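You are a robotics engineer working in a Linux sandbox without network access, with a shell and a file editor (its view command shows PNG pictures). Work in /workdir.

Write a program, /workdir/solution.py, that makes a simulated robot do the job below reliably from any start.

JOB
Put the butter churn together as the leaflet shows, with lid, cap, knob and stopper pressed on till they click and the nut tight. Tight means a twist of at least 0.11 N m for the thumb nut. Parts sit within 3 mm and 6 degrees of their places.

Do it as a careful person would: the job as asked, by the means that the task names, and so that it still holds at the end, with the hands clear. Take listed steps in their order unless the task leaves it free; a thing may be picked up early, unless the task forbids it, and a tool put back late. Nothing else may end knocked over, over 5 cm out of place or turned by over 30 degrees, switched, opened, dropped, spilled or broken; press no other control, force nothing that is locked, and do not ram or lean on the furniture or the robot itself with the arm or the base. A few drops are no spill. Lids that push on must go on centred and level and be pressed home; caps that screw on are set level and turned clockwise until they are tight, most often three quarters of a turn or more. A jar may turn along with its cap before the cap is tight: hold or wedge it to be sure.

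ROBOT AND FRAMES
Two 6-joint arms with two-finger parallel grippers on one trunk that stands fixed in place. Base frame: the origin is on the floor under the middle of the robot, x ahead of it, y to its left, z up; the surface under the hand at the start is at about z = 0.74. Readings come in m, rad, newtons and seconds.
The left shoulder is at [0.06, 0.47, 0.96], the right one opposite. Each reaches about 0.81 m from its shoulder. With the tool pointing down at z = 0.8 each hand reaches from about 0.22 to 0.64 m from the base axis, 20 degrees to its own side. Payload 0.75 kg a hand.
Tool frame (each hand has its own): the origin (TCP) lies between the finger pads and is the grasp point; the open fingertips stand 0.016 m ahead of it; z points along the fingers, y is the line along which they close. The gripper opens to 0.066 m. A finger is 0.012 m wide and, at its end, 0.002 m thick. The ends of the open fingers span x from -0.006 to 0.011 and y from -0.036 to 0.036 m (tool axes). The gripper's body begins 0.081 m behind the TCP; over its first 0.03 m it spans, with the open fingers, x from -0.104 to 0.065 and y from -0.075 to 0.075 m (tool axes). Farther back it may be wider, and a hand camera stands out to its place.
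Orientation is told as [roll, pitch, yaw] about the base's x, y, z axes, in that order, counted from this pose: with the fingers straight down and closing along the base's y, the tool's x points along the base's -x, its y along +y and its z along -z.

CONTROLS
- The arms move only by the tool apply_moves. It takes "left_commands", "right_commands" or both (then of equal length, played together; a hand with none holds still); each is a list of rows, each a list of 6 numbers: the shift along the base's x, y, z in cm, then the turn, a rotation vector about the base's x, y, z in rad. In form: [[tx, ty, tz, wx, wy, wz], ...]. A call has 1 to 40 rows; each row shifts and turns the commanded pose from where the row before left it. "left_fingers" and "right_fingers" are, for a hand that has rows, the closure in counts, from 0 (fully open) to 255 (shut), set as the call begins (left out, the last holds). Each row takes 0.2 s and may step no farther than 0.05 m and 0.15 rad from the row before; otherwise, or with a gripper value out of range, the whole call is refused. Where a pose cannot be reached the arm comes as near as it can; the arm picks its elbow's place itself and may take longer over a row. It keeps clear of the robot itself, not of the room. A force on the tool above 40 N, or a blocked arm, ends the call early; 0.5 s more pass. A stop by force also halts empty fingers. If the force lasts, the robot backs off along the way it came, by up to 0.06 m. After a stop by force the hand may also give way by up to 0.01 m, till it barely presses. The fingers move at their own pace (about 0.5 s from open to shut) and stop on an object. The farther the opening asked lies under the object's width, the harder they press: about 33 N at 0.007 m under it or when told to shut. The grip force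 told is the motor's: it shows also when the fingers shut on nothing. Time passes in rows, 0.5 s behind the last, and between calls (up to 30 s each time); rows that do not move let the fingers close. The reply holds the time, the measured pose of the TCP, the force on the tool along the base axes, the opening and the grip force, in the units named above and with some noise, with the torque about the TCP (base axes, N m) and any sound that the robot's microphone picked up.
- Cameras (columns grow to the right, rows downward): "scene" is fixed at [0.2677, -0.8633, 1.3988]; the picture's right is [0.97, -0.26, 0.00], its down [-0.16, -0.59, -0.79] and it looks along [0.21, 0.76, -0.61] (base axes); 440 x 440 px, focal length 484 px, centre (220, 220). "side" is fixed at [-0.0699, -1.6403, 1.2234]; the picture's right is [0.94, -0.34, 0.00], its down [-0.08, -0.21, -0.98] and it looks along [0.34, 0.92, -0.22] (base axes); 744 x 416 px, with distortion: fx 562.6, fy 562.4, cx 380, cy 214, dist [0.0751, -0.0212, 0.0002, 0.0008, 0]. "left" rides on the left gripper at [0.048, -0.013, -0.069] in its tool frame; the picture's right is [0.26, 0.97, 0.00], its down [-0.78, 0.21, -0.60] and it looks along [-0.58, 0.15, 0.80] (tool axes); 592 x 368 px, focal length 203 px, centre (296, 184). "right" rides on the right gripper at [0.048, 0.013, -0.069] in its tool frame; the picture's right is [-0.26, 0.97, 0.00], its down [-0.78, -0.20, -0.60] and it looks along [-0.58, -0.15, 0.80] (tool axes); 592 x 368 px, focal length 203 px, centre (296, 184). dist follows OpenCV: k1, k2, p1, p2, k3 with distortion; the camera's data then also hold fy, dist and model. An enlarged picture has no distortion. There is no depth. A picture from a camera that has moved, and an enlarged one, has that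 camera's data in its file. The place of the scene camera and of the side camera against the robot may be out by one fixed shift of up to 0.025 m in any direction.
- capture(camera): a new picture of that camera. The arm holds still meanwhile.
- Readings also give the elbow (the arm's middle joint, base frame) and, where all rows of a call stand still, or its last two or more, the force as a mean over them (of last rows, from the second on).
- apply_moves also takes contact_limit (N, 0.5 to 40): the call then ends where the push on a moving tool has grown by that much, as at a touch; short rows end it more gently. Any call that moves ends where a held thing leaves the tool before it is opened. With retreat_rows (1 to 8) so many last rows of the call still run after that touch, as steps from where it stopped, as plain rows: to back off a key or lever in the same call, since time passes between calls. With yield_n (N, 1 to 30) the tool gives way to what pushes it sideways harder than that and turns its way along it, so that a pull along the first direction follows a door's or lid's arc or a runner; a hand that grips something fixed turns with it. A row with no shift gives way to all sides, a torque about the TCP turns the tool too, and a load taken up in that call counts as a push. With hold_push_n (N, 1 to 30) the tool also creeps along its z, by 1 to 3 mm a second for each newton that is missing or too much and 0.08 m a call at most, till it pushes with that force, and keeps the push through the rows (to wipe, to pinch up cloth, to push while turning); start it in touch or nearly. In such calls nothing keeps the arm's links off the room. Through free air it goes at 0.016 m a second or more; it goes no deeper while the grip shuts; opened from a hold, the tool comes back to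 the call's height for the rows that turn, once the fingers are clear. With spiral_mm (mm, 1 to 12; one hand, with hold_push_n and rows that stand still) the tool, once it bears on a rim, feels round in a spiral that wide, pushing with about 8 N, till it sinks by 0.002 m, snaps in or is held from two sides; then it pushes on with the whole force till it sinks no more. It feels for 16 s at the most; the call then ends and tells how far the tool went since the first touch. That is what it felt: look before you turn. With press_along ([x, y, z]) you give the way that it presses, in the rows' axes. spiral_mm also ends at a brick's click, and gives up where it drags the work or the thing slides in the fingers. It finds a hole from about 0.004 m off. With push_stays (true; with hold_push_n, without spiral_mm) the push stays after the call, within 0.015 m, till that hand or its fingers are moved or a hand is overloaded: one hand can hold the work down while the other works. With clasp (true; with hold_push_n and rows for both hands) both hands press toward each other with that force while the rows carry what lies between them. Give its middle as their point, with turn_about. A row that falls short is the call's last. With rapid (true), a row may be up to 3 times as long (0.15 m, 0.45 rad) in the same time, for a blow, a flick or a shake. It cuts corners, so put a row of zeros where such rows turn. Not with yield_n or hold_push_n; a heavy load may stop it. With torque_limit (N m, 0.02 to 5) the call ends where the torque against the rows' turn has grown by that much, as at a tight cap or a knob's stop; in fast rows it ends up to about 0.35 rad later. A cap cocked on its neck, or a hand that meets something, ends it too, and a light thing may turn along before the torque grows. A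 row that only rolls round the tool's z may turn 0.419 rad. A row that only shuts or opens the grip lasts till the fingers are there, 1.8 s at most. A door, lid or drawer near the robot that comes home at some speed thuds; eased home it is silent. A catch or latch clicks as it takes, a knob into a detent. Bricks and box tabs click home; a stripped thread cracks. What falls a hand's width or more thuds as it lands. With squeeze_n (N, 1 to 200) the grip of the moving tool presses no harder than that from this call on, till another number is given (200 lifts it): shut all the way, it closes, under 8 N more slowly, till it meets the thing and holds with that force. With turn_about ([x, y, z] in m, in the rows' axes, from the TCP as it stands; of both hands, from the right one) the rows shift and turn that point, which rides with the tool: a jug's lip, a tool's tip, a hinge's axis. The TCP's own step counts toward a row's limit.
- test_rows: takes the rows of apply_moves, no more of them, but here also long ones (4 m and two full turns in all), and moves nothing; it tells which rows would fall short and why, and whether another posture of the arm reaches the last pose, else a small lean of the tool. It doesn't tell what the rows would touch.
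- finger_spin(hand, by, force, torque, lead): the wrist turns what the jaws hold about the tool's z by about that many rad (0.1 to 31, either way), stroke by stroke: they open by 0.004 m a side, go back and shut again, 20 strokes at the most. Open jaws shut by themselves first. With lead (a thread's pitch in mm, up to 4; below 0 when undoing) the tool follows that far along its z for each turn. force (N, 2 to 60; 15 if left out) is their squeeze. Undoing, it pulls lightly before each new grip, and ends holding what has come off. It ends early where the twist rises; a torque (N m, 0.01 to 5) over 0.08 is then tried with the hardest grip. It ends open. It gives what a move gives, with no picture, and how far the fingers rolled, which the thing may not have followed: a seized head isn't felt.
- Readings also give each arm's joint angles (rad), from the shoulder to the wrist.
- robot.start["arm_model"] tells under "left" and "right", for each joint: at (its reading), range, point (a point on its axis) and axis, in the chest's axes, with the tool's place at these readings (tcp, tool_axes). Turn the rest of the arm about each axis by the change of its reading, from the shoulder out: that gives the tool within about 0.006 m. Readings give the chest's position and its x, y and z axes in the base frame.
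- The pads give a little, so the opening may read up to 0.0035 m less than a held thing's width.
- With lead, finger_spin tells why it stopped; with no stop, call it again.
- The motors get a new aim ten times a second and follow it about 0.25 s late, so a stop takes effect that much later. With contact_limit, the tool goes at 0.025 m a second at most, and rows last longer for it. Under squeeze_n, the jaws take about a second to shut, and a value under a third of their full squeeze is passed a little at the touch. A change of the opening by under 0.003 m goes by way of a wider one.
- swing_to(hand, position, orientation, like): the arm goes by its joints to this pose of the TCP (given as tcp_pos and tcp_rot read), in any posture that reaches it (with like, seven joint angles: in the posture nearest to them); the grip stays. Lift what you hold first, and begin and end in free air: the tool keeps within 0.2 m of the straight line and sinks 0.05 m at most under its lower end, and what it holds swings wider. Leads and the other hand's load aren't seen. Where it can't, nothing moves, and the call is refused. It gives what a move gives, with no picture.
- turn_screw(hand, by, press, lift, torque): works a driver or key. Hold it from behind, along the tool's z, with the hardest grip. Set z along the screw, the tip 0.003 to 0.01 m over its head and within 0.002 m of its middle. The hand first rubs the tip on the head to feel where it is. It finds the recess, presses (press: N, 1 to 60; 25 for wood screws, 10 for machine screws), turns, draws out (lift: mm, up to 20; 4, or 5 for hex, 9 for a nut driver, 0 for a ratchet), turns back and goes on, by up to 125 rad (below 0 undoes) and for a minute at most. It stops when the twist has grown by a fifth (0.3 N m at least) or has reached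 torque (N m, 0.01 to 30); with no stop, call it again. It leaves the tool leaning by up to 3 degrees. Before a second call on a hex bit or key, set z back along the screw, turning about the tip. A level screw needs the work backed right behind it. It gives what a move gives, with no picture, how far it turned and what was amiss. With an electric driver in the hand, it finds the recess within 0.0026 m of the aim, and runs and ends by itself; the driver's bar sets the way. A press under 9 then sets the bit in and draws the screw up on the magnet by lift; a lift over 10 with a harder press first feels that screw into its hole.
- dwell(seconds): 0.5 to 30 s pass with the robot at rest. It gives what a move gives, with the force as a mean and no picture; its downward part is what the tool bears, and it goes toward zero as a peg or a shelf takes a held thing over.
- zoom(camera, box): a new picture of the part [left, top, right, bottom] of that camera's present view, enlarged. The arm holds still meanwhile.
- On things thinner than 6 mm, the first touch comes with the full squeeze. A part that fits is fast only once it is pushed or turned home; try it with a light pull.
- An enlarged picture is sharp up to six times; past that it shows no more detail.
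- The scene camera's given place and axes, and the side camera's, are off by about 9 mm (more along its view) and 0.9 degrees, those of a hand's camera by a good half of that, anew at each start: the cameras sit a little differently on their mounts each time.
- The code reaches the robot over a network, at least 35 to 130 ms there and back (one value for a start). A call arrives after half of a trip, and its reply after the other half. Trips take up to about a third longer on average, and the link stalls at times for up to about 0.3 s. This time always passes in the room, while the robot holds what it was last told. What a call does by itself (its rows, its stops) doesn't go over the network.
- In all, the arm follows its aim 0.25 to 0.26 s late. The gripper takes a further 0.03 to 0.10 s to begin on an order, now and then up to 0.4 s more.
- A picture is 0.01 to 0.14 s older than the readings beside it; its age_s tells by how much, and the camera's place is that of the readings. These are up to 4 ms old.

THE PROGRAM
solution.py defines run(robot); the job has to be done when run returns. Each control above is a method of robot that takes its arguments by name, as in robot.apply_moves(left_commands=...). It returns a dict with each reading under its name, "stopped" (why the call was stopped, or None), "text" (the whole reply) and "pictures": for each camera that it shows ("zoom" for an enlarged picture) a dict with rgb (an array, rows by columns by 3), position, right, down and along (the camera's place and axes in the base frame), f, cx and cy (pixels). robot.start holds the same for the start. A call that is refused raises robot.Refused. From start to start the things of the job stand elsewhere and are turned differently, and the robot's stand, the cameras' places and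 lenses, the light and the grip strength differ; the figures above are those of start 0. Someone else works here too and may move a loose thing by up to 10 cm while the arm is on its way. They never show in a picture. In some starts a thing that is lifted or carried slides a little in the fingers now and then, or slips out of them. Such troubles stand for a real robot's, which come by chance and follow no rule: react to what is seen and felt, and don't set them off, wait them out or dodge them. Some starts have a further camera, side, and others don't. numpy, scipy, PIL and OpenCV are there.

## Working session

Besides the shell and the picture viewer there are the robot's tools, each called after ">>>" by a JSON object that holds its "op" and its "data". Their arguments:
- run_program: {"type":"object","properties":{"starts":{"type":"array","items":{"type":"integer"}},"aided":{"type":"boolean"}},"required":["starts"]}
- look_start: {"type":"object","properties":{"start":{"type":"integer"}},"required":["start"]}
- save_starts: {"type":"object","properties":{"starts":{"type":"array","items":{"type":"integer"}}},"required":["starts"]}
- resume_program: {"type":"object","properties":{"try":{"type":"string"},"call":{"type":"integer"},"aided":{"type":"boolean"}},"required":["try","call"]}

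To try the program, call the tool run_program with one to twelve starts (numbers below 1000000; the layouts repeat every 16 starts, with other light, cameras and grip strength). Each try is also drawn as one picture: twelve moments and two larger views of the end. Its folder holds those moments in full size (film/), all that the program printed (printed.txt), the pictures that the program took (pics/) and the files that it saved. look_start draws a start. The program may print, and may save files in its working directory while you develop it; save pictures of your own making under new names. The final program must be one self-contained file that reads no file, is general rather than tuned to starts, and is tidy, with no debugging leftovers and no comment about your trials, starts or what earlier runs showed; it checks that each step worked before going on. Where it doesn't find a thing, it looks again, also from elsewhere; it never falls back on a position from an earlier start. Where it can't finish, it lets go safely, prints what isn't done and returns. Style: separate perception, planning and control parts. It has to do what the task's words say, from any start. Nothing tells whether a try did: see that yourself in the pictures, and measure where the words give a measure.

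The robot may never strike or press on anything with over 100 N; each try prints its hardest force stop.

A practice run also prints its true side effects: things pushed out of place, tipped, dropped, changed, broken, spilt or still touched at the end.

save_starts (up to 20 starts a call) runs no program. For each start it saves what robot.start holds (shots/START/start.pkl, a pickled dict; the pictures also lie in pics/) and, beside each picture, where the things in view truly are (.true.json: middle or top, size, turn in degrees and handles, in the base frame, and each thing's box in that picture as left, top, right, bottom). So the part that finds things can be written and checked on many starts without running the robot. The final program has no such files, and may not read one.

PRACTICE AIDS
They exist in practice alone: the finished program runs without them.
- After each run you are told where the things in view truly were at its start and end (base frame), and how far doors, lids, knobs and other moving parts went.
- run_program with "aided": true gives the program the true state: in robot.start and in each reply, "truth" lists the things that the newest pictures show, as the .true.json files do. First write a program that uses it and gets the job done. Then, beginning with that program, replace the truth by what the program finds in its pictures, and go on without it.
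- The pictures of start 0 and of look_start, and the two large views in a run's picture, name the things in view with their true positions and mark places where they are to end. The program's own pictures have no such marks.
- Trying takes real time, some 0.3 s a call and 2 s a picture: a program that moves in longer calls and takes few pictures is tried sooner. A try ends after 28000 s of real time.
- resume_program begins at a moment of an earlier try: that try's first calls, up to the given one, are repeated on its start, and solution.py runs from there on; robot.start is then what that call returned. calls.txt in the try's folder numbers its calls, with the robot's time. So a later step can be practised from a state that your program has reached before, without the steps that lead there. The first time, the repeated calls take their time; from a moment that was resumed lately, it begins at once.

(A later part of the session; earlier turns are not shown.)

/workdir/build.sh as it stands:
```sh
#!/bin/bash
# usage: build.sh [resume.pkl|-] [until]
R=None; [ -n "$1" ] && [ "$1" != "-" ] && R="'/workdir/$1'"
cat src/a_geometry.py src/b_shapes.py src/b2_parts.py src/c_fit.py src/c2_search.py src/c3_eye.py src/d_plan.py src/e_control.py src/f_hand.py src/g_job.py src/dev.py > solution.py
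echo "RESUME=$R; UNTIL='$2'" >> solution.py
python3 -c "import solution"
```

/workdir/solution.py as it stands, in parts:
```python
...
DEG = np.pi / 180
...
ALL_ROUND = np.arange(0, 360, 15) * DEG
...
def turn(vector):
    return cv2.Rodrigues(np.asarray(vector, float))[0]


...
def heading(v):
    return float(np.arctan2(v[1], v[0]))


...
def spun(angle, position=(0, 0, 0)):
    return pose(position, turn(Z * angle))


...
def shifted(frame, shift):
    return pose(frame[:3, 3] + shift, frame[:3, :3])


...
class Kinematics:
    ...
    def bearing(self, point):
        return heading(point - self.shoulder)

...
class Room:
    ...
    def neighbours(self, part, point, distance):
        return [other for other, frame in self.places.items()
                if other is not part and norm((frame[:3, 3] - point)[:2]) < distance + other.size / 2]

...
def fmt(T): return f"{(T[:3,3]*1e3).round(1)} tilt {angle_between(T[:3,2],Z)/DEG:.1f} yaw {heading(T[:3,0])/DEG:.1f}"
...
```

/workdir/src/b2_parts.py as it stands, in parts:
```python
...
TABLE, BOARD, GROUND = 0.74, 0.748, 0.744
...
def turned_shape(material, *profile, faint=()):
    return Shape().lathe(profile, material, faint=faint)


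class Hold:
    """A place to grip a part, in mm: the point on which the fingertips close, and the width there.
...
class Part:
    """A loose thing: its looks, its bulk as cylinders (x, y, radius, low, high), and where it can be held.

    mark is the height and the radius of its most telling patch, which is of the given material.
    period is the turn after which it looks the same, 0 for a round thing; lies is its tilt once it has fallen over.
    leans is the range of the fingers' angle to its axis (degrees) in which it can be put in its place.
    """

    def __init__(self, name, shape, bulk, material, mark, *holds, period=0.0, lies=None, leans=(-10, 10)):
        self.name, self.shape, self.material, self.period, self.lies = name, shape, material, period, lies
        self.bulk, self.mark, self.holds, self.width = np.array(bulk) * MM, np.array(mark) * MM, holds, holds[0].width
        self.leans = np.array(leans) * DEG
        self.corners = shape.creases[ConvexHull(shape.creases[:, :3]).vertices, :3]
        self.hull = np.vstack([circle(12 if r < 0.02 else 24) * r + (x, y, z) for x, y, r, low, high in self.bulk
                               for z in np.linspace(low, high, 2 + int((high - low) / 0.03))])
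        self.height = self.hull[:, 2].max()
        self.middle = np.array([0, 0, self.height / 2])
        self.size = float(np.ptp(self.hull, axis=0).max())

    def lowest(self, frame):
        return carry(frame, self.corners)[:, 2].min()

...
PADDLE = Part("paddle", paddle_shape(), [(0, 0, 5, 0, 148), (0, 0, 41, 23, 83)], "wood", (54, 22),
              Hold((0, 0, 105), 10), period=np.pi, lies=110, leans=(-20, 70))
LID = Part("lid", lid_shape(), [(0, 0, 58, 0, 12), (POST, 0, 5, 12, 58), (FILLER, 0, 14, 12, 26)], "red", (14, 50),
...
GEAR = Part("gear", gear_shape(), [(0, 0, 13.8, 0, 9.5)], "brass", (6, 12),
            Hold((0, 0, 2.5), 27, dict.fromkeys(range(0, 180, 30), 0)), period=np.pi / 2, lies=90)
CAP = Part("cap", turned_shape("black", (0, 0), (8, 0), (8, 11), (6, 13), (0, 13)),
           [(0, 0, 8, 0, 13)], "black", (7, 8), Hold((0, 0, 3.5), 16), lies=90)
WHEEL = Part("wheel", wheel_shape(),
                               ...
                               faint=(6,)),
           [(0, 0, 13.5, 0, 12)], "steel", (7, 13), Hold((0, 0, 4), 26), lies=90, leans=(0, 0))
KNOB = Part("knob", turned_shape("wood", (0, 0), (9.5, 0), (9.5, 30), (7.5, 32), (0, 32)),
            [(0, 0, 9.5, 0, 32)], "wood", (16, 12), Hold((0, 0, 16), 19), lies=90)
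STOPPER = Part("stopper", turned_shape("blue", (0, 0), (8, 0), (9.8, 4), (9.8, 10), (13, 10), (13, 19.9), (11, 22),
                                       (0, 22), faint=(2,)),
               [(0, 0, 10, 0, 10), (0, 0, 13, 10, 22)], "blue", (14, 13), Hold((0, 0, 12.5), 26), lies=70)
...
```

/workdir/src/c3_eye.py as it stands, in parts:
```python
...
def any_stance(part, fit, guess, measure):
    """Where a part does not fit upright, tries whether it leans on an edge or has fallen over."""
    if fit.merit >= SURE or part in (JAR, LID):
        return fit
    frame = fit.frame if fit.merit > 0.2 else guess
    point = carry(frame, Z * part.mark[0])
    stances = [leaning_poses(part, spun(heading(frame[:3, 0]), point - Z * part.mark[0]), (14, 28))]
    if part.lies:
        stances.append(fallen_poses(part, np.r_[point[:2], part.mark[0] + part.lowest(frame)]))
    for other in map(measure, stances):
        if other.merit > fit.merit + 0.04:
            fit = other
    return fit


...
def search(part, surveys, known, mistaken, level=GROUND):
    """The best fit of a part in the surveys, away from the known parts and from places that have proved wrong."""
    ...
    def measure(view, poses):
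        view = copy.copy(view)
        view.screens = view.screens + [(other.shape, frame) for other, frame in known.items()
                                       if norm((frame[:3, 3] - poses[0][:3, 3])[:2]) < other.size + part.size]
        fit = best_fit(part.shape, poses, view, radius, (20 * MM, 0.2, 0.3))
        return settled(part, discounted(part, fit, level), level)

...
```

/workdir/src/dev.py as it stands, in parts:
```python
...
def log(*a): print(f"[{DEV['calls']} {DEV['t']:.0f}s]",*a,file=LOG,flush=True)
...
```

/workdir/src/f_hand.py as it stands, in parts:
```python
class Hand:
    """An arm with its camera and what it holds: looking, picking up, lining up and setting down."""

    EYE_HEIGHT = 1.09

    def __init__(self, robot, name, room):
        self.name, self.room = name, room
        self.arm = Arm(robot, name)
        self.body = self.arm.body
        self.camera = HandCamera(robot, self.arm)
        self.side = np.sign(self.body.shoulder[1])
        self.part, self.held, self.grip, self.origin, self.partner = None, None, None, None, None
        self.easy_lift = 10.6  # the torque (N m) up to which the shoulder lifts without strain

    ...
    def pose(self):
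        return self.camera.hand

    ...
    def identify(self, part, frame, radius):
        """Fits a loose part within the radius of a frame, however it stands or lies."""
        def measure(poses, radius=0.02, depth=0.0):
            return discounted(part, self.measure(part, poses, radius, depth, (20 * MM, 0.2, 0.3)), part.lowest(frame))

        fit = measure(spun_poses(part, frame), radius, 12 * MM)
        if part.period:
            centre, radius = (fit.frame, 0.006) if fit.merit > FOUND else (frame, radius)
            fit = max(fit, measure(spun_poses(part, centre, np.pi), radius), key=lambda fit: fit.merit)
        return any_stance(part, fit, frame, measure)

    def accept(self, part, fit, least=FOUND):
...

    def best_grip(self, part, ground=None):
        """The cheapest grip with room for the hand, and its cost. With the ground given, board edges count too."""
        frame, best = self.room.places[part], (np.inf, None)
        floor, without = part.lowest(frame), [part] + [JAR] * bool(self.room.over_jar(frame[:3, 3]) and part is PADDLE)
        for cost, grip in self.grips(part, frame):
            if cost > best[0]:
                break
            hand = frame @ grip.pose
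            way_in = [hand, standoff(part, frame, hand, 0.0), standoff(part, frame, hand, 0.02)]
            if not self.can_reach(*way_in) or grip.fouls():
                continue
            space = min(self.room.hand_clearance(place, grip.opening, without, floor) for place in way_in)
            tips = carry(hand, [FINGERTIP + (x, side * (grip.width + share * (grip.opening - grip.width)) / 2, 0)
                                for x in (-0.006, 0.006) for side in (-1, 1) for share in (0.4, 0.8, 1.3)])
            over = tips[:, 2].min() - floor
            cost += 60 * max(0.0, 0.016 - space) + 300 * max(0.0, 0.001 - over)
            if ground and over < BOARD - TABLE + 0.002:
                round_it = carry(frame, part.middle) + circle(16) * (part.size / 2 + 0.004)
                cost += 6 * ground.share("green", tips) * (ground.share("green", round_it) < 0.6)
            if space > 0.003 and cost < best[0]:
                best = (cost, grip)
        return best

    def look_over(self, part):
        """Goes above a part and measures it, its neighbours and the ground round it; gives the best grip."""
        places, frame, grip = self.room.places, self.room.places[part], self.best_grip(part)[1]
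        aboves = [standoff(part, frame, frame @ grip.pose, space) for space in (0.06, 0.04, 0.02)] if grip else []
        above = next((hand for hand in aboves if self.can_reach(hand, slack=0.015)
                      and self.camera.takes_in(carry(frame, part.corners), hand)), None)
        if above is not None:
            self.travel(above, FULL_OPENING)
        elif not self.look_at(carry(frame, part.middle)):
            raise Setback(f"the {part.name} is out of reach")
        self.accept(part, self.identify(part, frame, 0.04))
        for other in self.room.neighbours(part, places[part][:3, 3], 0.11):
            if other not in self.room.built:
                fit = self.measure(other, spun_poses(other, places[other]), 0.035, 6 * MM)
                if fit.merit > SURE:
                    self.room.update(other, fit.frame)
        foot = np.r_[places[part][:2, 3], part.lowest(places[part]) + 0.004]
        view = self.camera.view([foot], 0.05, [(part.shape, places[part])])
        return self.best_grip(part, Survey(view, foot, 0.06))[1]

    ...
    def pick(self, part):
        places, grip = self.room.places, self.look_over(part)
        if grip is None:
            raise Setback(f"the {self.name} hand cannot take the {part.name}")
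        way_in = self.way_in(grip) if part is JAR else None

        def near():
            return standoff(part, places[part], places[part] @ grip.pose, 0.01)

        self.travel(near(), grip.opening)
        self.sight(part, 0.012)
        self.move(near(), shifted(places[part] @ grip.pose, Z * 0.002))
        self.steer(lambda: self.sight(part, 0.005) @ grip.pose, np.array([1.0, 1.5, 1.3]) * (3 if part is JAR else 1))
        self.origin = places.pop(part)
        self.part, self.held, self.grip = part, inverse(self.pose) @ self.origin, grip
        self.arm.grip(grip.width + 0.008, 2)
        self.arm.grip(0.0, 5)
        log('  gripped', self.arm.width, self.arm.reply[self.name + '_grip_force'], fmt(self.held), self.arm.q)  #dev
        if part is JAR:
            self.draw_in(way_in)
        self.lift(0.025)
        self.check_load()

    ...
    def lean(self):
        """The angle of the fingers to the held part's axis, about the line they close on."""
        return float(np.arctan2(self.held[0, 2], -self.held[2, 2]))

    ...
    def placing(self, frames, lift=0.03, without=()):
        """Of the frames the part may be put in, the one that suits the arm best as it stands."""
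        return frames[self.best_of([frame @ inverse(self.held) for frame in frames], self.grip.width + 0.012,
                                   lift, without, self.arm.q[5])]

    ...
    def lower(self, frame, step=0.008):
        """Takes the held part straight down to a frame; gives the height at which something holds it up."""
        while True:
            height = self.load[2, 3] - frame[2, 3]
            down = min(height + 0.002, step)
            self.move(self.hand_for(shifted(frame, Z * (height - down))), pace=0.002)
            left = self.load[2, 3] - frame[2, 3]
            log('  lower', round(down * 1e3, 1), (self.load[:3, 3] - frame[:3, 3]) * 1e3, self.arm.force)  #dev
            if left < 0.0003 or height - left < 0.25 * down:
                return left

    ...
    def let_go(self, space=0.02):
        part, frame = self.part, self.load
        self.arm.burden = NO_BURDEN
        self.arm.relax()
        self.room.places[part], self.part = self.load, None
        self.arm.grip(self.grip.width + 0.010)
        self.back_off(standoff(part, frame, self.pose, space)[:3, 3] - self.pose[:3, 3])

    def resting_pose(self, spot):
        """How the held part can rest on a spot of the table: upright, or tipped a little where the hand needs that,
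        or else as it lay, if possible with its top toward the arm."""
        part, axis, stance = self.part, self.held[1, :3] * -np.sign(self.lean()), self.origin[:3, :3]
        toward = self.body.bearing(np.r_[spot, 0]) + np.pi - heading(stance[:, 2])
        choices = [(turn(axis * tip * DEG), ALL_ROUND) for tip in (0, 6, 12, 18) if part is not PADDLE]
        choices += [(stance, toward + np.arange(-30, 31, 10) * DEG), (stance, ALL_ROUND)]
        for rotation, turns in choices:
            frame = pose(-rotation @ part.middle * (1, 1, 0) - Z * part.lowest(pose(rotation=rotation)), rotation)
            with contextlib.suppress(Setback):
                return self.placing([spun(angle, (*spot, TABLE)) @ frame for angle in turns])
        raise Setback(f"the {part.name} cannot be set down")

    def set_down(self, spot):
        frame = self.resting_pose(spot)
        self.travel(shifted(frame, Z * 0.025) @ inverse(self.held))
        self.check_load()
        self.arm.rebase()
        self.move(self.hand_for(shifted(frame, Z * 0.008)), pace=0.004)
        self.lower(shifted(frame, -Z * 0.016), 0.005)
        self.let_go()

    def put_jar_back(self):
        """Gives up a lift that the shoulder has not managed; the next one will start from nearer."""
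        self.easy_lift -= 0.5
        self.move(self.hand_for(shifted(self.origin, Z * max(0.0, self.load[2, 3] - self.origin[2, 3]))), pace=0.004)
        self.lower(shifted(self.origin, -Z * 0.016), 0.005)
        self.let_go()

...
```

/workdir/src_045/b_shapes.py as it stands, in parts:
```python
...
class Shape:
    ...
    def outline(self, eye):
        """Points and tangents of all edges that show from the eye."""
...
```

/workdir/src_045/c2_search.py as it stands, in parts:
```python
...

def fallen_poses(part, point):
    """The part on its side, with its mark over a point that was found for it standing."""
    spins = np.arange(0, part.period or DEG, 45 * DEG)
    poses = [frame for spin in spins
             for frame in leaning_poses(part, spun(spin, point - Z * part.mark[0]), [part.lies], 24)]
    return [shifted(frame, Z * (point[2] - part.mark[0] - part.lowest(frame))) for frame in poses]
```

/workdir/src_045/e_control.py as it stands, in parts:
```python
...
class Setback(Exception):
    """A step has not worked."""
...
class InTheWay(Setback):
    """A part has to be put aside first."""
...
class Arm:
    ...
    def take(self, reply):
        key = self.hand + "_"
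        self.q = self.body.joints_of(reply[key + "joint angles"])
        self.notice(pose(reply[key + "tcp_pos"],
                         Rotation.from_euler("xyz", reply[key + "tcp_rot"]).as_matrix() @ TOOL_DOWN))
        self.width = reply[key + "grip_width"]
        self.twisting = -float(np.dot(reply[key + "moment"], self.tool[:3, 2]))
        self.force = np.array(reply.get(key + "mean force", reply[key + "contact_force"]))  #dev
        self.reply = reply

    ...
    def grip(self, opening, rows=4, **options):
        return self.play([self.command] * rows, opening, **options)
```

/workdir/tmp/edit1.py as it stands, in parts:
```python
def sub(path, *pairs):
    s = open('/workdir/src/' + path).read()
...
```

```bash
cd /workdir && cat > tmp/st1.py <<'EOF'
import re,glob,numpy as np
rows=[]
for f in sorted(glob.glob('runs/04[056]_start*/log.txt')):
    part='';prev=None
    for l in open(f):
        if '=====' in l: part=l.split()[-1]
        m=re.search(r'lower ([\d.-]+) \[(.*?)\] \[(.*?)\]',l)
        if m:
            d=float(m[1]); p=np.array(m[2].split(),float); F=np.array(m[3].split(),float)
            if prev is not None: rows.append((f,part,d,prev-p[2],F[2],p[2],F0))
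            else: F0=F[2]; rows.append((f,part,d,np.nan,F[2],p[2],F0))
            prev=p[2]
        elif 'HEARD' not in l: prev=None
for part in 'jar paddle lid gear cap wheel nut knob stopper'.split():
    R=[r for r in rows if r[1]==part and '046' not in r[0]]
    first=np.array([r[4] for r in R if np.isnan(r[3])]); free=np.array([r[4] for r in R if r[3]>.75*r[2]]); mid=np.array([r[4] for r in R if .25*r[2]<r[3]<=.75*r[2]]); st=np.array([r[4] for r in R if r[3]<=.25*r[2]])
    q=lambda a: np.percentile(a,[0,10,50,90,100]).round(0) if len(a) else None
    print(part,'first',q(first),'free',len(free),q(free),'mid',len(mid),q(mid),'stuck',len(st),q(st))
EOF
python3 tmp/st1.py
```

```text
jar first [-7. -4.  0.  6. 13.] free 9 [-1. -0.  1.  5. 10.] mid 12 [-2.  1.  5. 10. 20.] stuck 22 [-7. -5. 11. 18. 23.]
paddle first [-1.  2.  5.  5.  5.] free 21 [-1.  3.  4.  5.  5.] mid 15 [-1.  4.  9. 11. 13.] stuck 9 [-5. -3.  7. 14. 15.]
lid first [ 0.  3.  4.  8. 10.] free 0 None mid 7 [ 6.  8. 11. 13. 14.] stuck 15 [ 1.  4. 12. 14. 16.]
gear first [-3. -1.  4.  6. 18.] free 21 [ 2.  4.  5. 10. 14.] mid 13 [ 2.  3.  6. 12. 13.] stuck 10 [-3. -0.  9. 16. 18.]
cap first [2. 3. 5. 6. 6.] free 7 [ 6.  6.  7. 14. 14.] mid 11 [ 0.  6.  9. 12. 14.] stuck 12 [ 0.  1.  9. 16. 22.]
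wheel first [2. 3. 5. 6. 6.] free 59 [-1.  3.  5.  6. 13.] mid 30 [-0.  2.  6. 11. 16.] stuck 7 [-1.  1. 10. 15. 17.]
nut first [ 1.  3.  9. 14. 15.] free 0 None mid 3 [11. 11. 12. 21. 24.] stuck 20 [-0.  5. 10. 18. 23.]
knob first [-0.  4.  5.  6.  6.] free 19 [ 0.  1.  5.  9. 13.] mid 17 [ 3.  4.  9. 15. 18.] stuck 18 [-2.  2. 14. 18. 22.]
stopper first [1. 2. 5. 6. 6.] free 4 [3. 5. 8. 9. 9.] mid 15 [ 4.  6. 11. 14. 15.] stuck 17 [-4. -2. 12. 16. 17.]
```

```bash
cd /workdir/tmp && cat edit1.py && cat > e57.py <<'EOF'
from edit1 import sub
sub('e_control.py',
("""        self.force = np.array(reply.get(key + "mean force", reply[key + "contact_force"]))  #dev
""","""        self.force = np.array(reply[key + "contact_force"])
"""))
sub('f_hand.py',
("""            if left < 0.0003 or height - left < 0.25 * down:
""","""            if left < 0.0003 or height - left < 0.25 * down or self.arm.force[2] > self.BORNE:
"""),
("""    EYE_HEIGHT = 1.09
""","""    EYE_HEIGHT = 1.09
    BORNE = 16.0  # an upward force (N) that the joints' friction does not explain
"""),
("""        self.lower(shifted(frame, -Z * 0.016), 0.005)
        self.let_go()

    def put_jar""","""        self.lower(shifted(frame, -Z * 0.016), 0.004)
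        self.let_go()

    def put_jar"""),
("""        self.lower(shifted(self.origin, -Z * 0.016), 0.005)
""","""        self.lower(shifted(self.origin, -Z * 0.016), 0.004)
"""),
("""    def best_grip(self, part, ground=None):
        \"\"\"The cheapest grip with room for the hand, and its cost. With the ground given, board edges count too.\"\"\"
        frame, best = self.room.places[part], (np.inf, None)
""","""    def best_grip(self, part, ground=None, frame=None):
        \"\"\"The cheapest grip with room for the hand, and its cost. With the ground given, board edges count too.\"\"\"
        frame, best = self.room.places[part] if frame is None else frame, (np.inf, None)
"""),
("""    def look_over(self, part):
""","""    def obstacle(self, part):
        \"\"\"The loose part without which the hand could take another one, if there is such.\"\"\"
        places = self.room.places
        for other in self.room.neighbours(part, places[part][:3, 3], 0.2):
            if other not in self.room.built:
                frame = places.pop(other)
                grip, places[other] = self.best_grip(part)[1], frame
                if grip:
                    return other
        return None

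    def look_over(self, part):
"""),
("""        if grip is None:
            raise Setback(f"the {self.name} hand cannot take the {part.name}")
""","""        if grip is None:
            other = self.obstacle(part)
            raise InTheWay(other) if other else Setback(f"the {self.name} hand cannot take the {part.name}")
"""),
("""        \"\"\"How the held part can rest on a spot of the table: upright, or tipped a little where the hand needs that,
        or else as it lay, if possible with its top toward the arm.\"\"\"
        part, axis, stance = self.part, self.held[1, :3] * -np.sign(self.lean()), self.origin[:3, :3]
        toward = self.body.bearing(np.r_[spot, 0]) + np.pi - heading(stance[:, 2])
        choices = [(turn(axis * tip * DEG), ALL_ROUND) for tip in (0, 6, 12, 18) if part is not PADDLE]
        choices += [(stance, toward + np.arange(-30, 31, 10) * DEG), (stance, ALL_ROUND)]
        for rotation, turns in choices:
            frame = pose(-rotation @ part.middle * (1, 1, 0) - Z * part.lowest(pose(rotation=rotation)), rotation)
            with contextlib.suppress(Setback):
                return self.placing([spun(angle, (*spot, TABLE)) @ frame for angle in turns])
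        raise Setback(f"the {part.name} cannot be set down")
""","""        \"\"\"How the held part can rest on a spot of the table: upright, or tipped a little where the hand needs that.
        Else it is laid as it lay, or on its side if it stood on its head, and turned to suit the next grip.\"\"\"
        part, axis = self.part, self.held[1, :3] * -np.sign(self.lean())

        def all_round(rotation):
            frame = pose(-rotation @ part.middle * (1, 1, 0) - Z * part.lowest(pose(rotation=rotation)), rotation)
            return [spun(angle, (*spot, TABLE)) @ frame for angle in ALL_ROUND]

        def choices():
            yield from (all_round(turn(axis * tip * DEG)) for tip in (0, 6, 12, 18) if part is not PADDLE)
            for rotation in [turn(axis * np.pi / 2)] * bool(self.origin[2, 2] < -0.8) + [self.origin[:3, :3]]:
                frames = sorted(all_round(rotation), key=lambda frame: self.best_grip(part, frame=frame)[0])
                yield from ([frame] for frame in frames)

        for frames in choices():
            with contextlib.suppress(Setback):
                return self.placing(frames)
        raise Setback(f"the {part.name} cannot be set down")
"""),
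("""        return any_stance(part, fit, frame, measure)
""","""        fit = any_stance(part, fit, frame, measure)
        if part in self.room.last_seen and part in (CAP, KNOB, STOPPER) and fit.merit > 0.15:
            other = measure([fit.frame @ pose(Z * part.height, turn(X * np.pi))], 0.004)
            log('  flipped', round(fit.merit, 2), round(other.merit, 2), fmt(other.frame))  #dev
            fit = other if other.merit > fit.merit + 0.02 else fit
        return fit
"""))
sub('b2_parts.py',
("""period=0.0, lies=None, leans""","""period=0.0, lies=(), leans"""),
("lies is its tilt once it has fallen over.","lies are its tilts once it has fallen over."),
("lies=110","lies=(45, 90, 110)"),("period=np.pi / 2, lies=90","period=np.pi / 2, lies=[90]"),
("""turned_shape("black", (0, 0), (8, 0), (8, 11), (6, 13), (0, 13)),
           [(0, 0, 8, 0, 13)], "black", (7, 8), Hold((0, 0, 3.5), 16), lies=90)""",
"""turned_shape("black", (2.75, 8), (2.75, 1.1), (3.8, 0), (8, 0), (8, 11), (6, 13), (0, 13),
                               faint=(0,)),
           [(0, 0, 8, 0, 13)], "black", (7, 8), Hold((0, 0, 3.5), 16), lies=[90])"""),
("lies=90, leans=(0, 0)","lies=[90], leans=(0, 0)"),
("""turned_shape("wood", (0, 0), (9.5, 0), (9.5, 30), (7.5, 32), (0, 32)),
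            [(0, 0, 9.5, 0, 32)], "wood", (16, 12), Hold((0, 0, 16), 19), lies=90)""",
"""turned_shape("wood", (3.5, 8), (3.5, 1.1), (4.6, 0), (9.5, 0), (9.5, 30), (7.5, 32), (0, 32),
                                 faint=(0,)),
            [(0, 0, 9.5, 0, 32)], "wood", (16, 12), Hold((0, 0, 16), 19), lies=[90])"""),
("lies=70","lies=[65]"),("lies=(45, 90, 110)","lies=[45, 90, 110]"))
sub('c2_search.py',
("""def fallen_poses(part, point):""","""def fallen_poses(part, point, tilt):"""),
("""[part.lies], 24)]""","""[tilt], 24)]"""))
sub('c3_eye.py',
("""    if part.lies:
        stances.append(fallen_poses(part, np.r_[point[:2], part.mark[0] + part.lowest(frame)]))
""","""    stances += [fallen_poses(part, np.r_[point[:2], part.mark[0] + part.lowest(frame)], tilt) for tilt in part.lies]
"""))
EOF
python3 e57.py; cd ..; grep -n "sunk" src/b_shapes.py; ./build.sh; python3 - <<'EOF'
from solution import *
for p in (CAP,KNOB):
    for eye in ([.05,0,.1],[.05,0,-.1]):
        pts,_=p.shape.outline(np.array(eye)); r=np.hypot(*pts[:,:2].T); print(p.name,eye,len(pts),sorted(set(zip((r*1e3).round(1),(pts[:,2]*1e3).round(0))))[:8])
EOF
```

```text
def sub(path, *pairs):
    s = open('/workdir/src/' + path).read()
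    for a, b in pairs:
        assert s.count(a) == 1, (path, s.count(a), a)
        s = s.replace(a, b)
    open('/workdir/src/' + path, 'w').write(s)
42:            sunk = normals[a, 0] < -0.1 and normals[b, 1] < 0.99
45:                        convex, 4.0 * sunk)
cap [0.05, 0, 0.1] 121 [(np.float64(6.0), np.float64(13.0)), (np.float64(8.0), np.float64(0.0)), (np.float64(8.0), np.float64(1.0)), (np.float64(8.0), np.float64(2.0)), (np.float64(8.0), np.float64(3.0)), (np.float64(8.0), np.float64(5.0)), (np.float64(8.0), np.float64(6.0)), (np.float64(8.0), np.float64(8.0))]
cap [0.05, 0, -0.1] 141 [(np.float64(2.8), np.float64(1.0)), (np.float64(3.8), np.float64(0.0)), (np.float64(8.0), np.float64(0.0)), (np.float64(8.0), np.float64(1.0)), (np.float64(8.0), np.float64(2.0)), (np.float64(8.0), np.float64(3.0)), (np.float64(8.0), np.float64(5.0)), (np.float64(8.0), np.float64(6.0))]
knob [0.05, 0, 0.1] 163 [(np.float64(7.5), np.float64(32.0)), (np.float64(9.5), np.float64(0.0)), (np.float64(9.5), np.float64(1.0)), (np.float64(9.5), np.float64(2.0)), (np.float64(9.5), np.float64(3.0)), (np.float64(9.5), np.float64(5.0)), (np.float64(9.5), np.float64(6.0)), (np.float64(9.5), np.float64(7.0))]
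knob [0.05, 0, -0.1] 185 [(np.float64(3.5), np.float64(1.0)), (np.float64(4.6), np.float64(0.0)), (np.float64(9.5), np.float64(0.0)), (np.float64(9.5), np.float64(1.0)), (np.float64(9.5), np.float64(2.0)), (np.float64(9.5), np.float64(3.0)), (np.float64(9.5), np.float64(5.0)), (np.float64(9.5), np.float64(6.0))]
```

```bash
cd /workdir && ./build.sh && rm -rf src_047 && cp -r src src_047
```

```text
(no output)
```

>>> {"op": "run_program", "data": {"starts": [2,4,6,7,8,9,11,14,20,22,26,30], "aided": true}}

```text
start 2: the program ran to its end; ended at 1011 s after 560 calls; force stops 0; side effects: none; picture: runs/047_start2/film.png
truly, at the start (base frame, m): churn jar middle [0.478, -0.152, 0.805], turned 96.0 degrees; churn paddle middle [0.625, -0.029, 0.814], turned 91.0 degrees; small gear middle [0.569, -0.163, 0.745], turned 171.0 degrees; crank wheel middle [0.631, -0.504, 0.771], turned -131.0 degrees; churn lid middle [0.492, 0.31, 0.777], turned 45.0 degrees; shaft cap middle [0.527, -0.529, 0.754], turned 119.0 degrees; thumb nut middle [0.484, -0.46, 0.754], turned -9.0 degrees; crank knob middle [0.788, -0.417, 0.756], turned -24.0 degrees; filler stopper middle [0.42, -0.397, 0.759], turned -57.0 degrees; parts board middle [0.557, -0.481, 0.744], turned -84.0 degrees; parts board middle [0.534, 0.222, 0.753], turned -106.0 degrees
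truly, at the end (base frame, m): churn jar middle [0.263, 0.002, 0.805], turned 133.0 degrees; churn paddle middle [0.263, 0.003, 0.822], turned -161.0 degrees; small gear middle [0.263, 0.003, 0.883], turned 109.0 degrees; crank wheel middle [0.236, -0.011, 0.902], turned -43.0 degrees; churn lid middle [0.263, 0.003, 0.892], turned -176.0 degrees; shaft cap middle [0.263, 0.003, 0.895], turned -176.0 degrees; thumb nut middle [0.225, 0.0, 0.916], turned 118.0 degrees; crank knob middle [0.262, -0.035, 0.924], turned -157.0 degrees; filler stopper middle [0.297, 0.005, 0.89], turned -22.0 degrees; parts board middle [0.557, -0.481, 0.744], turned -84.0 degrees
the churn is put together

start 4: the program ran to its end; ended at 1020 s after 590 calls; force stops 0; side effects: none; picture: runs/047_start4/film.png
truly, at the start (base frame, m): churn jar middle [0.438, -0.094, 0.805], turned 179.0 degrees; churn paddle middle [0.615, 0.005, 0.814], turned 43.0 degrees; small gear middle [0.587, -0.335, 0.753], turned -98.0 degrees; crank wheel middle [0.742, -0.347, 0.763], turned -171.0 degrees; churn lid middle [0.48, 0.356, 0.777], turned -36.0 degrees; shaft cap middle [0.566, -0.117, 0.746], turned -109.0 degrees; thumb nut middle [0.409, -0.221, 0.754], turned 61.0 degrees; crank knob middle [0.622, -0.123, 0.756], turned -123.0 degrees; filler stopper middle [0.452, -0.373, 0.759], turned -175.0 degrees; parts board middle [0.539, -0.356, 0.744], turned -98.0 degrees; parts board middle [0.556, 0.277, 0.753], turned -94.0 degrees
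truly, at the end (base frame, m): churn jar middle [0.27, -0.015, 0.805], turned -159.0 degrees; churn paddle middle [0.271, -0.014, 0.822], turned 143.0 degrees; small gear middle [0.271, -0.014, 0.883], turned -127.0 degrees; crank wheel middle [0.243, -0.029, 0.901], turned -46.0 degrees; churn lid middle [0.27, -0.015, 0.891], turned -175.0 degrees; shaft cap middle [0.271, -0.014, 0.895], turned 91.0 degrees; thumb nut middle [0.233, -0.018, 0.915], turned -141.0 degrees; crank knob middle [0.268, -0.055, 0.923], turned 53.0 degrees; filler stopper middle [0.304, -0.012, 0.889], turned -154.0 degrees; parts board middle [0.539, -0.356, 0.744], turned -98.0 degrees; parts board middle [0.556, 0.277, 0.753], turned -94.0 degrees
the churn is put together

start 6: the program ran to its end; ended at 988 s after 578 calls; force stops 0; side effects: none; picture: runs/047_start6/film.png
truly, at the start (base frame, m): churn jar middle [0.572, -0.01, 0.805], turned -92.0 degrees; churn paddle middle [0.587, 0.163, 0.822], turned -116.0 degrees; small gear middle [0.462, 0.017, 0.745], turned 86.0 degrees; crank wheel middle [0.537, -0.386, 0.771], turned -161.0 degrees; churn lid middle [0.512, 0.284, 0.777], turned 75.0 degrees; shaft cap middle [0.368, -0.457, 0.746], turned -175.0 degrees; thumb nut middle [0.541, -0.165, 0.754], turned 0.0 degrees; crank knob middle [0.504, -0.128, 0.756], turned 160.0 degrees; filler stopper middle [0.622, -0.417, 0.759], turned -58.0 degrees; parts board middle [0.572, -0.287, 0.744], turned -90.0 degrees; parts board middle [0.56, 0.298, 0.753], turned -90.0 degrees
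truly, at the end (base frame, m): churn jar middle [0.267, -0.015, 0.805], turned -76.0 degrees; churn paddle middle [0.267, -0.015, 0.822], turned -149.0 degrees; small gear middle [0.267, -0.015, 0.883], turned 121.0 degrees; crank wheel middle [0.238, -0.028, 0.901], turned -53.0 degrees; churn lid middle [0.267, -0.015, 0.891], turned -179.0 degrees; shaft cap middle [0.267, -0.015, 0.895], turned -126.0 degrees; thumb nut middle [0.229, -0.015, 0.915], turned 90.0 degrees; crank knob middle [0.26, -0.056, 0.923], turned 175.0 degrees; filler stopper middle [0.301, -0.014, 0.889], turned -71.0 degrees; parts board middle [0.56, 0.298, 0.753], turned -90.0 degrees; parts board middle [0.572, -0.287, 0.744], turned -90.0 degrees; checked cloth middle [0.387, -0.795, 0.754]
the churn is put together

start 7: the program ran to its end; ended at 814 s after 436 calls; force stops 0; side effects: none; picture: runs/047_start7/film.png
truly, at the start (base frame, m): churn jar middle [0.607, 0.099, 0.805], turned 126.0 degrees; churn paddle middle [0.53, 0.265, 0.822], turned -121.0 degrees; small gear middle [0.545, -0.136, 0.753], turned 2.0 degrees; crank wheel middle [0.646, -0.333, 0.771], turned 23.0 degrees; churn lid middle [0.653, 0.424, 0.777], turned -90.0 degrees; shaft cap middle [0.385, -0.019, 0.746], turned 31.0 degrees; thumb nut middle [0.532, -0.304, 0.754], turned 154.0 degrees; crank knob middle [0.435, -0.094, 0.764], turned -74.0 degrees; filler stopper middle [0.572, -0.385, 0.752], turned -3.0 degrees; parts board middle [0.536, -0.225, 0.744], turned -78.0 degrees
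truly, at the end (base frame, m): churn jar middle [0.281, 0.01, 0.805], turned 84.0 degrees; churn paddle middle [0.262, -0.301, 0.802], turned 126.0 degrees; small gear middle [0.221, -0.296, 0.757], turned -54.0 degrees; crank wheel middle [0.209, -0.321, 0.755], turned 106.0 degrees; churn lid middle [0.229, -0.297, 0.762], turned -99.0 degrees; shaft cap middle [0.213, -0.295, 0.749], turned -41.0 degrees; thumb nut middle [0.296, -0.247, 0.746], turned -108.0 degrees; crank knob middle [0.435, -0.094, 0.764], turned -74.0 degrees; filler stopper middle [0.572, -0.385, 0.752], turned -3.0 degrees; checked cloth middle [0.387, -0.745, 0.754]; parts board middle [0.572, 0.373, 0.753], turned -90.0 degrees
stopped: the lid is not where it was
not done: nut, knob, stopper

start 8: the program ran to its end; ended at 1090 s after 619 calls; force stops 0; side effects: none; picture: runs/047_start8/film.png
truly, at the start (base frame, m): churn jar middle [0.429, 0.103, 0.805], turned -63.0 degrees; churn paddle middle [0.57, 0.241, 0.822], turned -3.0 degrees; small gear middle [0.557, -0.203, 0.753], turned 137.0 degrees; crank wheel middle [0.746, -0.21, 0.766], turned 42.0 degrees; churn lid middle [0.601, 0.376, 0.777], turned 110.0 degrees; shaft cap middle [0.532, -0.272, 0.754], turned -166.0 degrees; thumb nut middle [0.451, -0.297, 0.754], turned 45.0 degrees; crank knob middle [0.563, 0.079, 0.756], turned -148.0 degrees; filler stopper middle [0.59, -0.355, 0.759], turned 17.0 degrees; parts board middle [0.572, -0.237, 0.744], turned -90.0 degrees; parts board middle [0.566, 0.354, 0.753], turned -89.0 degrees
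truly, at the end (base frame, m): churn jar middle [0.267, -0.008, 0.805], turned -78.0 degrees; churn paddle middle [0.267, -0.008, 0.822], turned -41.0 degrees; small gear middle [0.267, -0.008, 0.883], turned 139.0 degrees; crank wheel middle [0.24, 0.002, 0.901], turned 48.0 degrees; churn lid middle [0.267, -0.008, 0.891], turned -178.0 degrees; shaft cap middle [0.267, -0.008, 0.895], turned -135.0 degrees; thumb nut middle [0.229, -0.009, 0.915], turned 110.0 degrees; crank knob middle [0.263, 0.028, 0.923], turned -21.0 degrees; filler stopper middle [0.301, -0.007, 0.89], turned 4.0 degrees; checked cloth middle [0.387, -0.745, 0.754]; parts board middle [0.566, 0.355, 0.753], turned -89.0 degrees
the churn is put together

start 9: the program ran to its end; ended at 1050 s after 587 calls; force stops 0; side effects: none; picture: runs/047_start9/film.png
truly, at the start (base frame, m): churn jar middle [0.491, 0.114, 0.805], turned -38.0 degrees; churn paddle middle [0.59, 0.279, 0.822], turned -155.0 degrees; small gear middle [0.679, 0.17, 0.745], turned 120.0 degrees; crank wheel middle [0.612, -0.336, 0.771], turned -129.0 degrees; churn lid middle [0.604, 0.442, 0.777], turned -37.0 degrees; shaft cap middle [0.399, -0.016, 0.746], turned -150.0 degrees; thumb nut middle [0.609, -0.211, 0.754], turned -110.0 degrees; crank knob middle [0.527, -0.217, 0.764], turned -120.0 degrees; filler stopper middle [0.41, -0.309, 0.759], turned -4.0 degrees; parts board middle [0.551, -0.234, 0.744], turned -92.0 degrees
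truly, at the end (base frame, m): churn jar middle [0.263, 0.001, 0.805], turned -60.0 degrees; churn paddle middle [0.263, 0.001, 0.822], turned 167.0 degrees; small gear middle [0.263, 0.002, 0.883], turned -13.0 degrees; crank wheel middle [0.235, -0.011, 0.901], turned -48.0 degrees; churn lid middle [0.263, 0.001, 0.891], turned -178.0 degrees; shaft cap middle [0.263, 0.001, 0.895], turned -144.0 degrees; thumb nut middle [0.225, 0.0, 0.915], turned -167.0 degrees; crank knob middle [0.259, -0.038, 0.923], turned -92.0 degrees; filler stopper middle [0.297, 0.002, 0.889], turned 12.0 degrees; parts board middle [0.539, 0.406, 0.753], turned -99.0 degrees; checked cloth middle [0.387, -0.745, 0.754]
the churn is put together

start 11: the program ran to its end; ended at 569 s after 364 calls; force stops 5, the hardest at 40 N; side effects: none; picture: runs/047_start11/film.png
truly, at the start (base frame, m): churn jar middle [0.397, -0.079, 0.805], turned -15.0 degrees; churn paddle middle [0.447, 0.072, 0.814], turned -37.0 degrees; small gear middle [0.639, -0.443, 0.753], turned -93.0 degrees; crank wheel middle [0.539, -0.476, 0.771], turned 8.0 degrees; churn lid middle [0.415, 0.362, 0.777], turned 139.0 degrees; shaft cap middle [0.567, -0.303, 0.754], turned -68.0 degrees; thumb nut middle [0.426, -0.357, 0.754], turned 32.0 degrees; crank knob middle [0.561, 0.085, 0.756], turned 167.0 degrees; filler stopper middle [0.733, -0.383, 0.752], turned -144.0 degrees; parts board middle [0.572, -0.337, 0.744], turned -90.0 degrees; parts board middle [0.537, 0.3, 0.753], turned -91.0 degrees
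truly, at the end (base frame, m): churn jar middle [0.338, -0.102, 0.794], turned 155.0 degrees; churn paddle middle [0.329, -0.136, 0.79], turned 44.0 degrees; small gear middle [0.299, -0.189, 0.797], turned 46.0 degrees; crank wheel middle [0.304, -0.219, 0.775], turned 158.0 degrees; churn lid middle [0.296, -0.196, 0.8], turned -37.0 degrees; shaft cap middle [0.293, -0.2, 0.798], turned 146.0 degrees; thumb nut middle [0.307, -0.242, 0.787], turned 134.0 degrees; crank knob middle [0.561, 0.085, 0.756], turned 167.0 degrees; filler stopper middle [0.733, -0.383, 0.752], turned -144.0 degrees; parts board middle [0.537, 0.3, 0.753], turned -91.0 degrees; parts board middle [0.572, -0.337, 0.744], turned -90.0 degrees
stopped: stopped in row 5 (right hand): the force on the tool passed its limit at 40 N (the readings are from after the stop); the commanded pose is now the measured one
not done: nut, knob, stopper

start 14: the program ran to its end; ended at 1020 s after 595 calls; force stops 0; side effects: none; picture: runs/047_start14/film.png
truly, at the start (base frame, m): churn jar middle [0.587, 0.033, 0.805], turned -116.0 degrees; churn paddle middle [0.436, 0.137, 0.814], turned 115.0 degrees; small gear middle [0.466, -0.046, 0.745], turned -100.0 degrees; crank wheel middle [0.508, -0.397, 0.769], turned 3.0 degrees; churn lid middle [0.414, 0.425, 0.777], turned -89.0 degrees; shaft cap middle [0.639, -0.147, 0.754], turned 75.0 degrees; thumb nut middle [0.513, -0.152, 0.754], turned 10.0 degrees; crank knob middle [0.595, -0.105, 0.764], turned 34.0 degrees; filler stopper middle [0.621, -0.314, 0.759], turned -110.0 degrees; parts board middle [0.572, -0.237, 0.744], turned -90.0 degrees; parts board middle [0.545, 0.395, 0.753], turned -87.0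 degrees
truly, at the end (base frame, m): churn jar middle [0.265, -0.009, 0.805], turned -148.0 degrees; churn paddle middle [0.265, -0.009, 0.822], turned 89.0 degrees; small gear middle [0.264, -0.01, 0.883], turned 89.0 degrees; crank wheel middle [0.239, -0.021, 0.901], turned -35.0 degrees; churn lid middle [0.264, -0.009, 0.891], turned -176.0 degrees; shaft cap middle [0.265, -0.009, 0.895], turned -98.0 degrees; thumb nut middle [0.226, -0.012, 0.915], turned 115.0 degrees; crank knob middle [0.268, -0.041, 0.923], turned -92.0 degrees; filler stopper middle [0.298, -0.006, 0.889], turned -105.0 degrees; parts board middle [0.545, 0.395, 0.753], turned -87.0 degrees; checked cloth middle [0.387, -0.745, 0.754]
the churn is put together

start 20: the program ran to its end; ended at 1087 s after 625 calls; force stops 0; side effects: none; picture: runs/047_start20/film.png
truly, at the start (base frame, m): churn jar middle [0.438, -0.094, 0.805], turned 179.0 degrees; churn paddle middle [0.615, 0.005, 0.814], turned 43.0 degrees; small gear middle [0.588, -0.335, 0.753], turned -98.0 degrees; crank wheel middle [0.742, -0.347, 0.763], turned -171.0 degrees; churn lid middle [0.479, 0.356, 0.777], turned -36.0 degrees; shaft cap middle [0.566, -0.116, 0.746], turned -109.0 degrees; thumb nut middle [0.409, -0.221, 0.754], turned 61.0 degrees; crank knob middle [0.622, -0.122, 0.756], turned -123.0 degrees; filler stopper middle [0.452, -0.373, 0.759], turned -175.0 degrees; parts board middle [0.556, 0.278, 0.753], turned -94.0 degrees; parts board middle [0.539, -0.355, 0.744], turned -98.0 degrees
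truly, at the end (base frame, m): churn jar middle [0.27, -0.015, 0.805], turned -175.0 degrees; churn paddle middle [0.27, -0.015, 0.822], turned 135.0 degrees; small gear middle [0.27, -0.015, 0.883], turned 45.0 degrees; crank wheel middle [0.244, -0.028, 0.901], turned -41.0 degrees; churn lid middle [0.27, -0.015, 0.891], turned -175.0 degrees; shaft cap middle [0.27, -0.015, 0.895], turned 87.0 degrees; thumb nut middle [0.233, -0.018, 0.915], turned 157.0 degrees; crank knob middle [0.271, -0.051, 0.923], turned 77.0 degrees; filler stopper middle [0.304, -0.012, 0.889], turned -154.0 degrees; parts board middle [0.539, -0.355, 0.744], turned -98.0 degrees; parts board middle [0.556, 0.278, 0.753], turned -94.0 degrees
the churn is put together

start 22: the program ran to its end; ended at 999 s after 577 calls; force stops 0; side effects: none; picture: runs/047_start22/film.png
truly, at the start (base frame, m): churn jar middle [0.572, -0.01, 0.805], turned -92.0 degrees; churn paddle middle [0.587, 0.163, 0.822], turned -116.0 degrees; small gear middle [0.462, 0.017, 0.745], turned 86.0 degrees; crank wheel middle [0.537, -0.386, 0.771], turned -161.0 degrees; churn lid middle [0.512, 0.284, 0.777], turned 75.0 degrees; shaft cap middle [0.368, -0.457, 0.746], turned -175.0 degrees; thumb nut middle [0.541, -0.165, 0.754], turned 0.0 degrees; crank knob middle [0.504, -0.128, 0.756], turned 160.0 degrees; filler stopper middle [0.622, -0.417, 0.759], turned -58.0 degrees; parts board middle [0.56, 0.298, 0.753], turned -90.0 degrees; parts board middle [0.572, -0.287, 0.744], turned -90.0 degrees
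truly, at the end (base frame, m): churn jar middle [0.269, -0.009, 0.805], turned -84.0 degrees; churn paddle middle [0.269, -0.009, 0.822], turned -145.0 degrees; small gear middle [0.268, -0.009, 0.883], turned 125.0 degrees; crank wheel middle [0.239, -0.023, 0.901], turned -56.0 degrees; churn lid middle [0.269, -0.009, 0.891], turned -177.0 degrees; shaft cap middle [0.269, -0.009, 0.895], turned -127.0 degrees; thumb nut middle [0.231, -0.011, 0.915], turned 124.0 degrees; crank knob middle [0.259, -0.053, 0.923], turned -167.0 degrees; filler stopper middle [0.303, -0.007, 0.89], turned 66.0 degrees; parts board middle [0.56, 0.298, 0.753], turned -90.0 degrees; parts board middle [0.572, -0.287, 0.744], turned -90.0 degrees; checked cloth middle [0.387, -0.795, 0.754]
the churn is put together

start 26: the program ran to its end; ended at 1035 s after 611 calls; force stops 0; side effects: none; picture: runs/047_start26/film.png
truly, at the start (base frame, m): churn jar middle [0.5, 0.012, 0.805], turned -163.0 degrees; churn paddle middle [0.663, -0.073, 0.814], turned 122.0 degrees; small gear middle [0.611, -0.353, 0.753], turned -53.0 degrees; crank wheel middle [0.451, -0.476, 0.771], turned 164.0 degrees; churn lid middle [0.496, 0.22, 0.777], turned 105.0 degrees; shaft cap middle [0.732, -0.41, 0.754], turned -107.0 degrees; thumb nut middle [0.578, -0.217, 0.754], turned 12.0 degrees; crank knob middle [0.518, -0.222, 0.764], turned 87.0 degrees; filler stopper middle [0.552, -0.408, 0.759], turned 166.0 degrees; parts board middle [0.609, -0.362, 0.744], turned -94.0 degrees
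truly, at the end (base frame, m): churn jar middle [0.259, -0.006, 0.805], turned 177.0 degrees; churn paddle middle [0.259, -0.006, 0.822], turned -98.0 degrees; small gear middle [0.259, -0.006, 0.883], turned -9.0 degrees; crank wheel middle [0.231, -0.019, 0.902], turned -47.0 degrees; churn lid middle [0.259, -0.007, 0.892], turned -178.0 degrees; shaft cap middle [0.259, -0.006, 0.895], turned 105.0 degrees; thumb nut middle [0.221, -0.008, 0.916], turned 130.0 degrees; crank knob middle [0.255, -0.045, 0.924], turned 130.0 degrees; filler stopper middle [0.293, -0.005, 0.89], turned -161.0 degrees; parts board middle [0.609, -0.362, 0.744], turned -94.0 degrees
the churn is put together

start 30: the program ran to its end; ended at 997 s after 573 calls; force stops 0; side effects: none; picture: runs/047_start30/film.png
truly, at the start (base frame, m): churn jar middle [0.587, 0.033, 0.805], turned -116.0 degrees; churn paddle middle [0.436, 0.137, 0.814], turned 115.0 degrees; small gear middle [0.466, -0.046, 0.745], turned -100.0 degrees; crank wheel middle [0.509, -0.397, 0.769], turned 3.0 degrees; churn lid middle [0.414, 0.425, 0.777], turned -89.0 degrees; shaft cap middle [0.639, -0.147, 0.754], turned 75.0 degrees; thumb nut middle [0.513, -0.152, 0.754], turned 10.0 degrees; crank knob middle [0.595, -0.105, 0.764], turned 34.0 degrees; filler stopper middle [0.621, -0.314, 0.759], turned -110.0 degrees; checked cloth middle [0.387, -0.745, 0.754]; muslin middle [0.575, -0.716, 0.755]
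truly, at the end (base frame, m): churn jar middle [0.269, -0.018, 0.805], turned 133.0 degrees; churn paddle middle [0.269, -0.018, 0.822], turned 94.0 degrees; small gear middle [0.269, -0.019, 0.883], turned -176.0 degrees; crank wheel middle [0.243, -0.03, 0.901], turned -38.0 degrees; churn lid middle [0.269, -0.018, 0.891], turned -176.0 degrees; shaft cap middle [0.269, -0.018, 0.895], turned -100.0 degrees; thumb nut middle [0.231, -0.021, 0.915], turned 118.0 degrees; crank knob middle [0.271, -0.052, 0.923], turned -138.0 degrees; filler stopper middle [0.302, -0.016, 0.889], turned -76.0 degrees; parts board middle [0.545, 0.395, 0.753], turned -87.0 degrees; checked cloth middle [0.387, -0.745, 0.754]
the churn is put together
```

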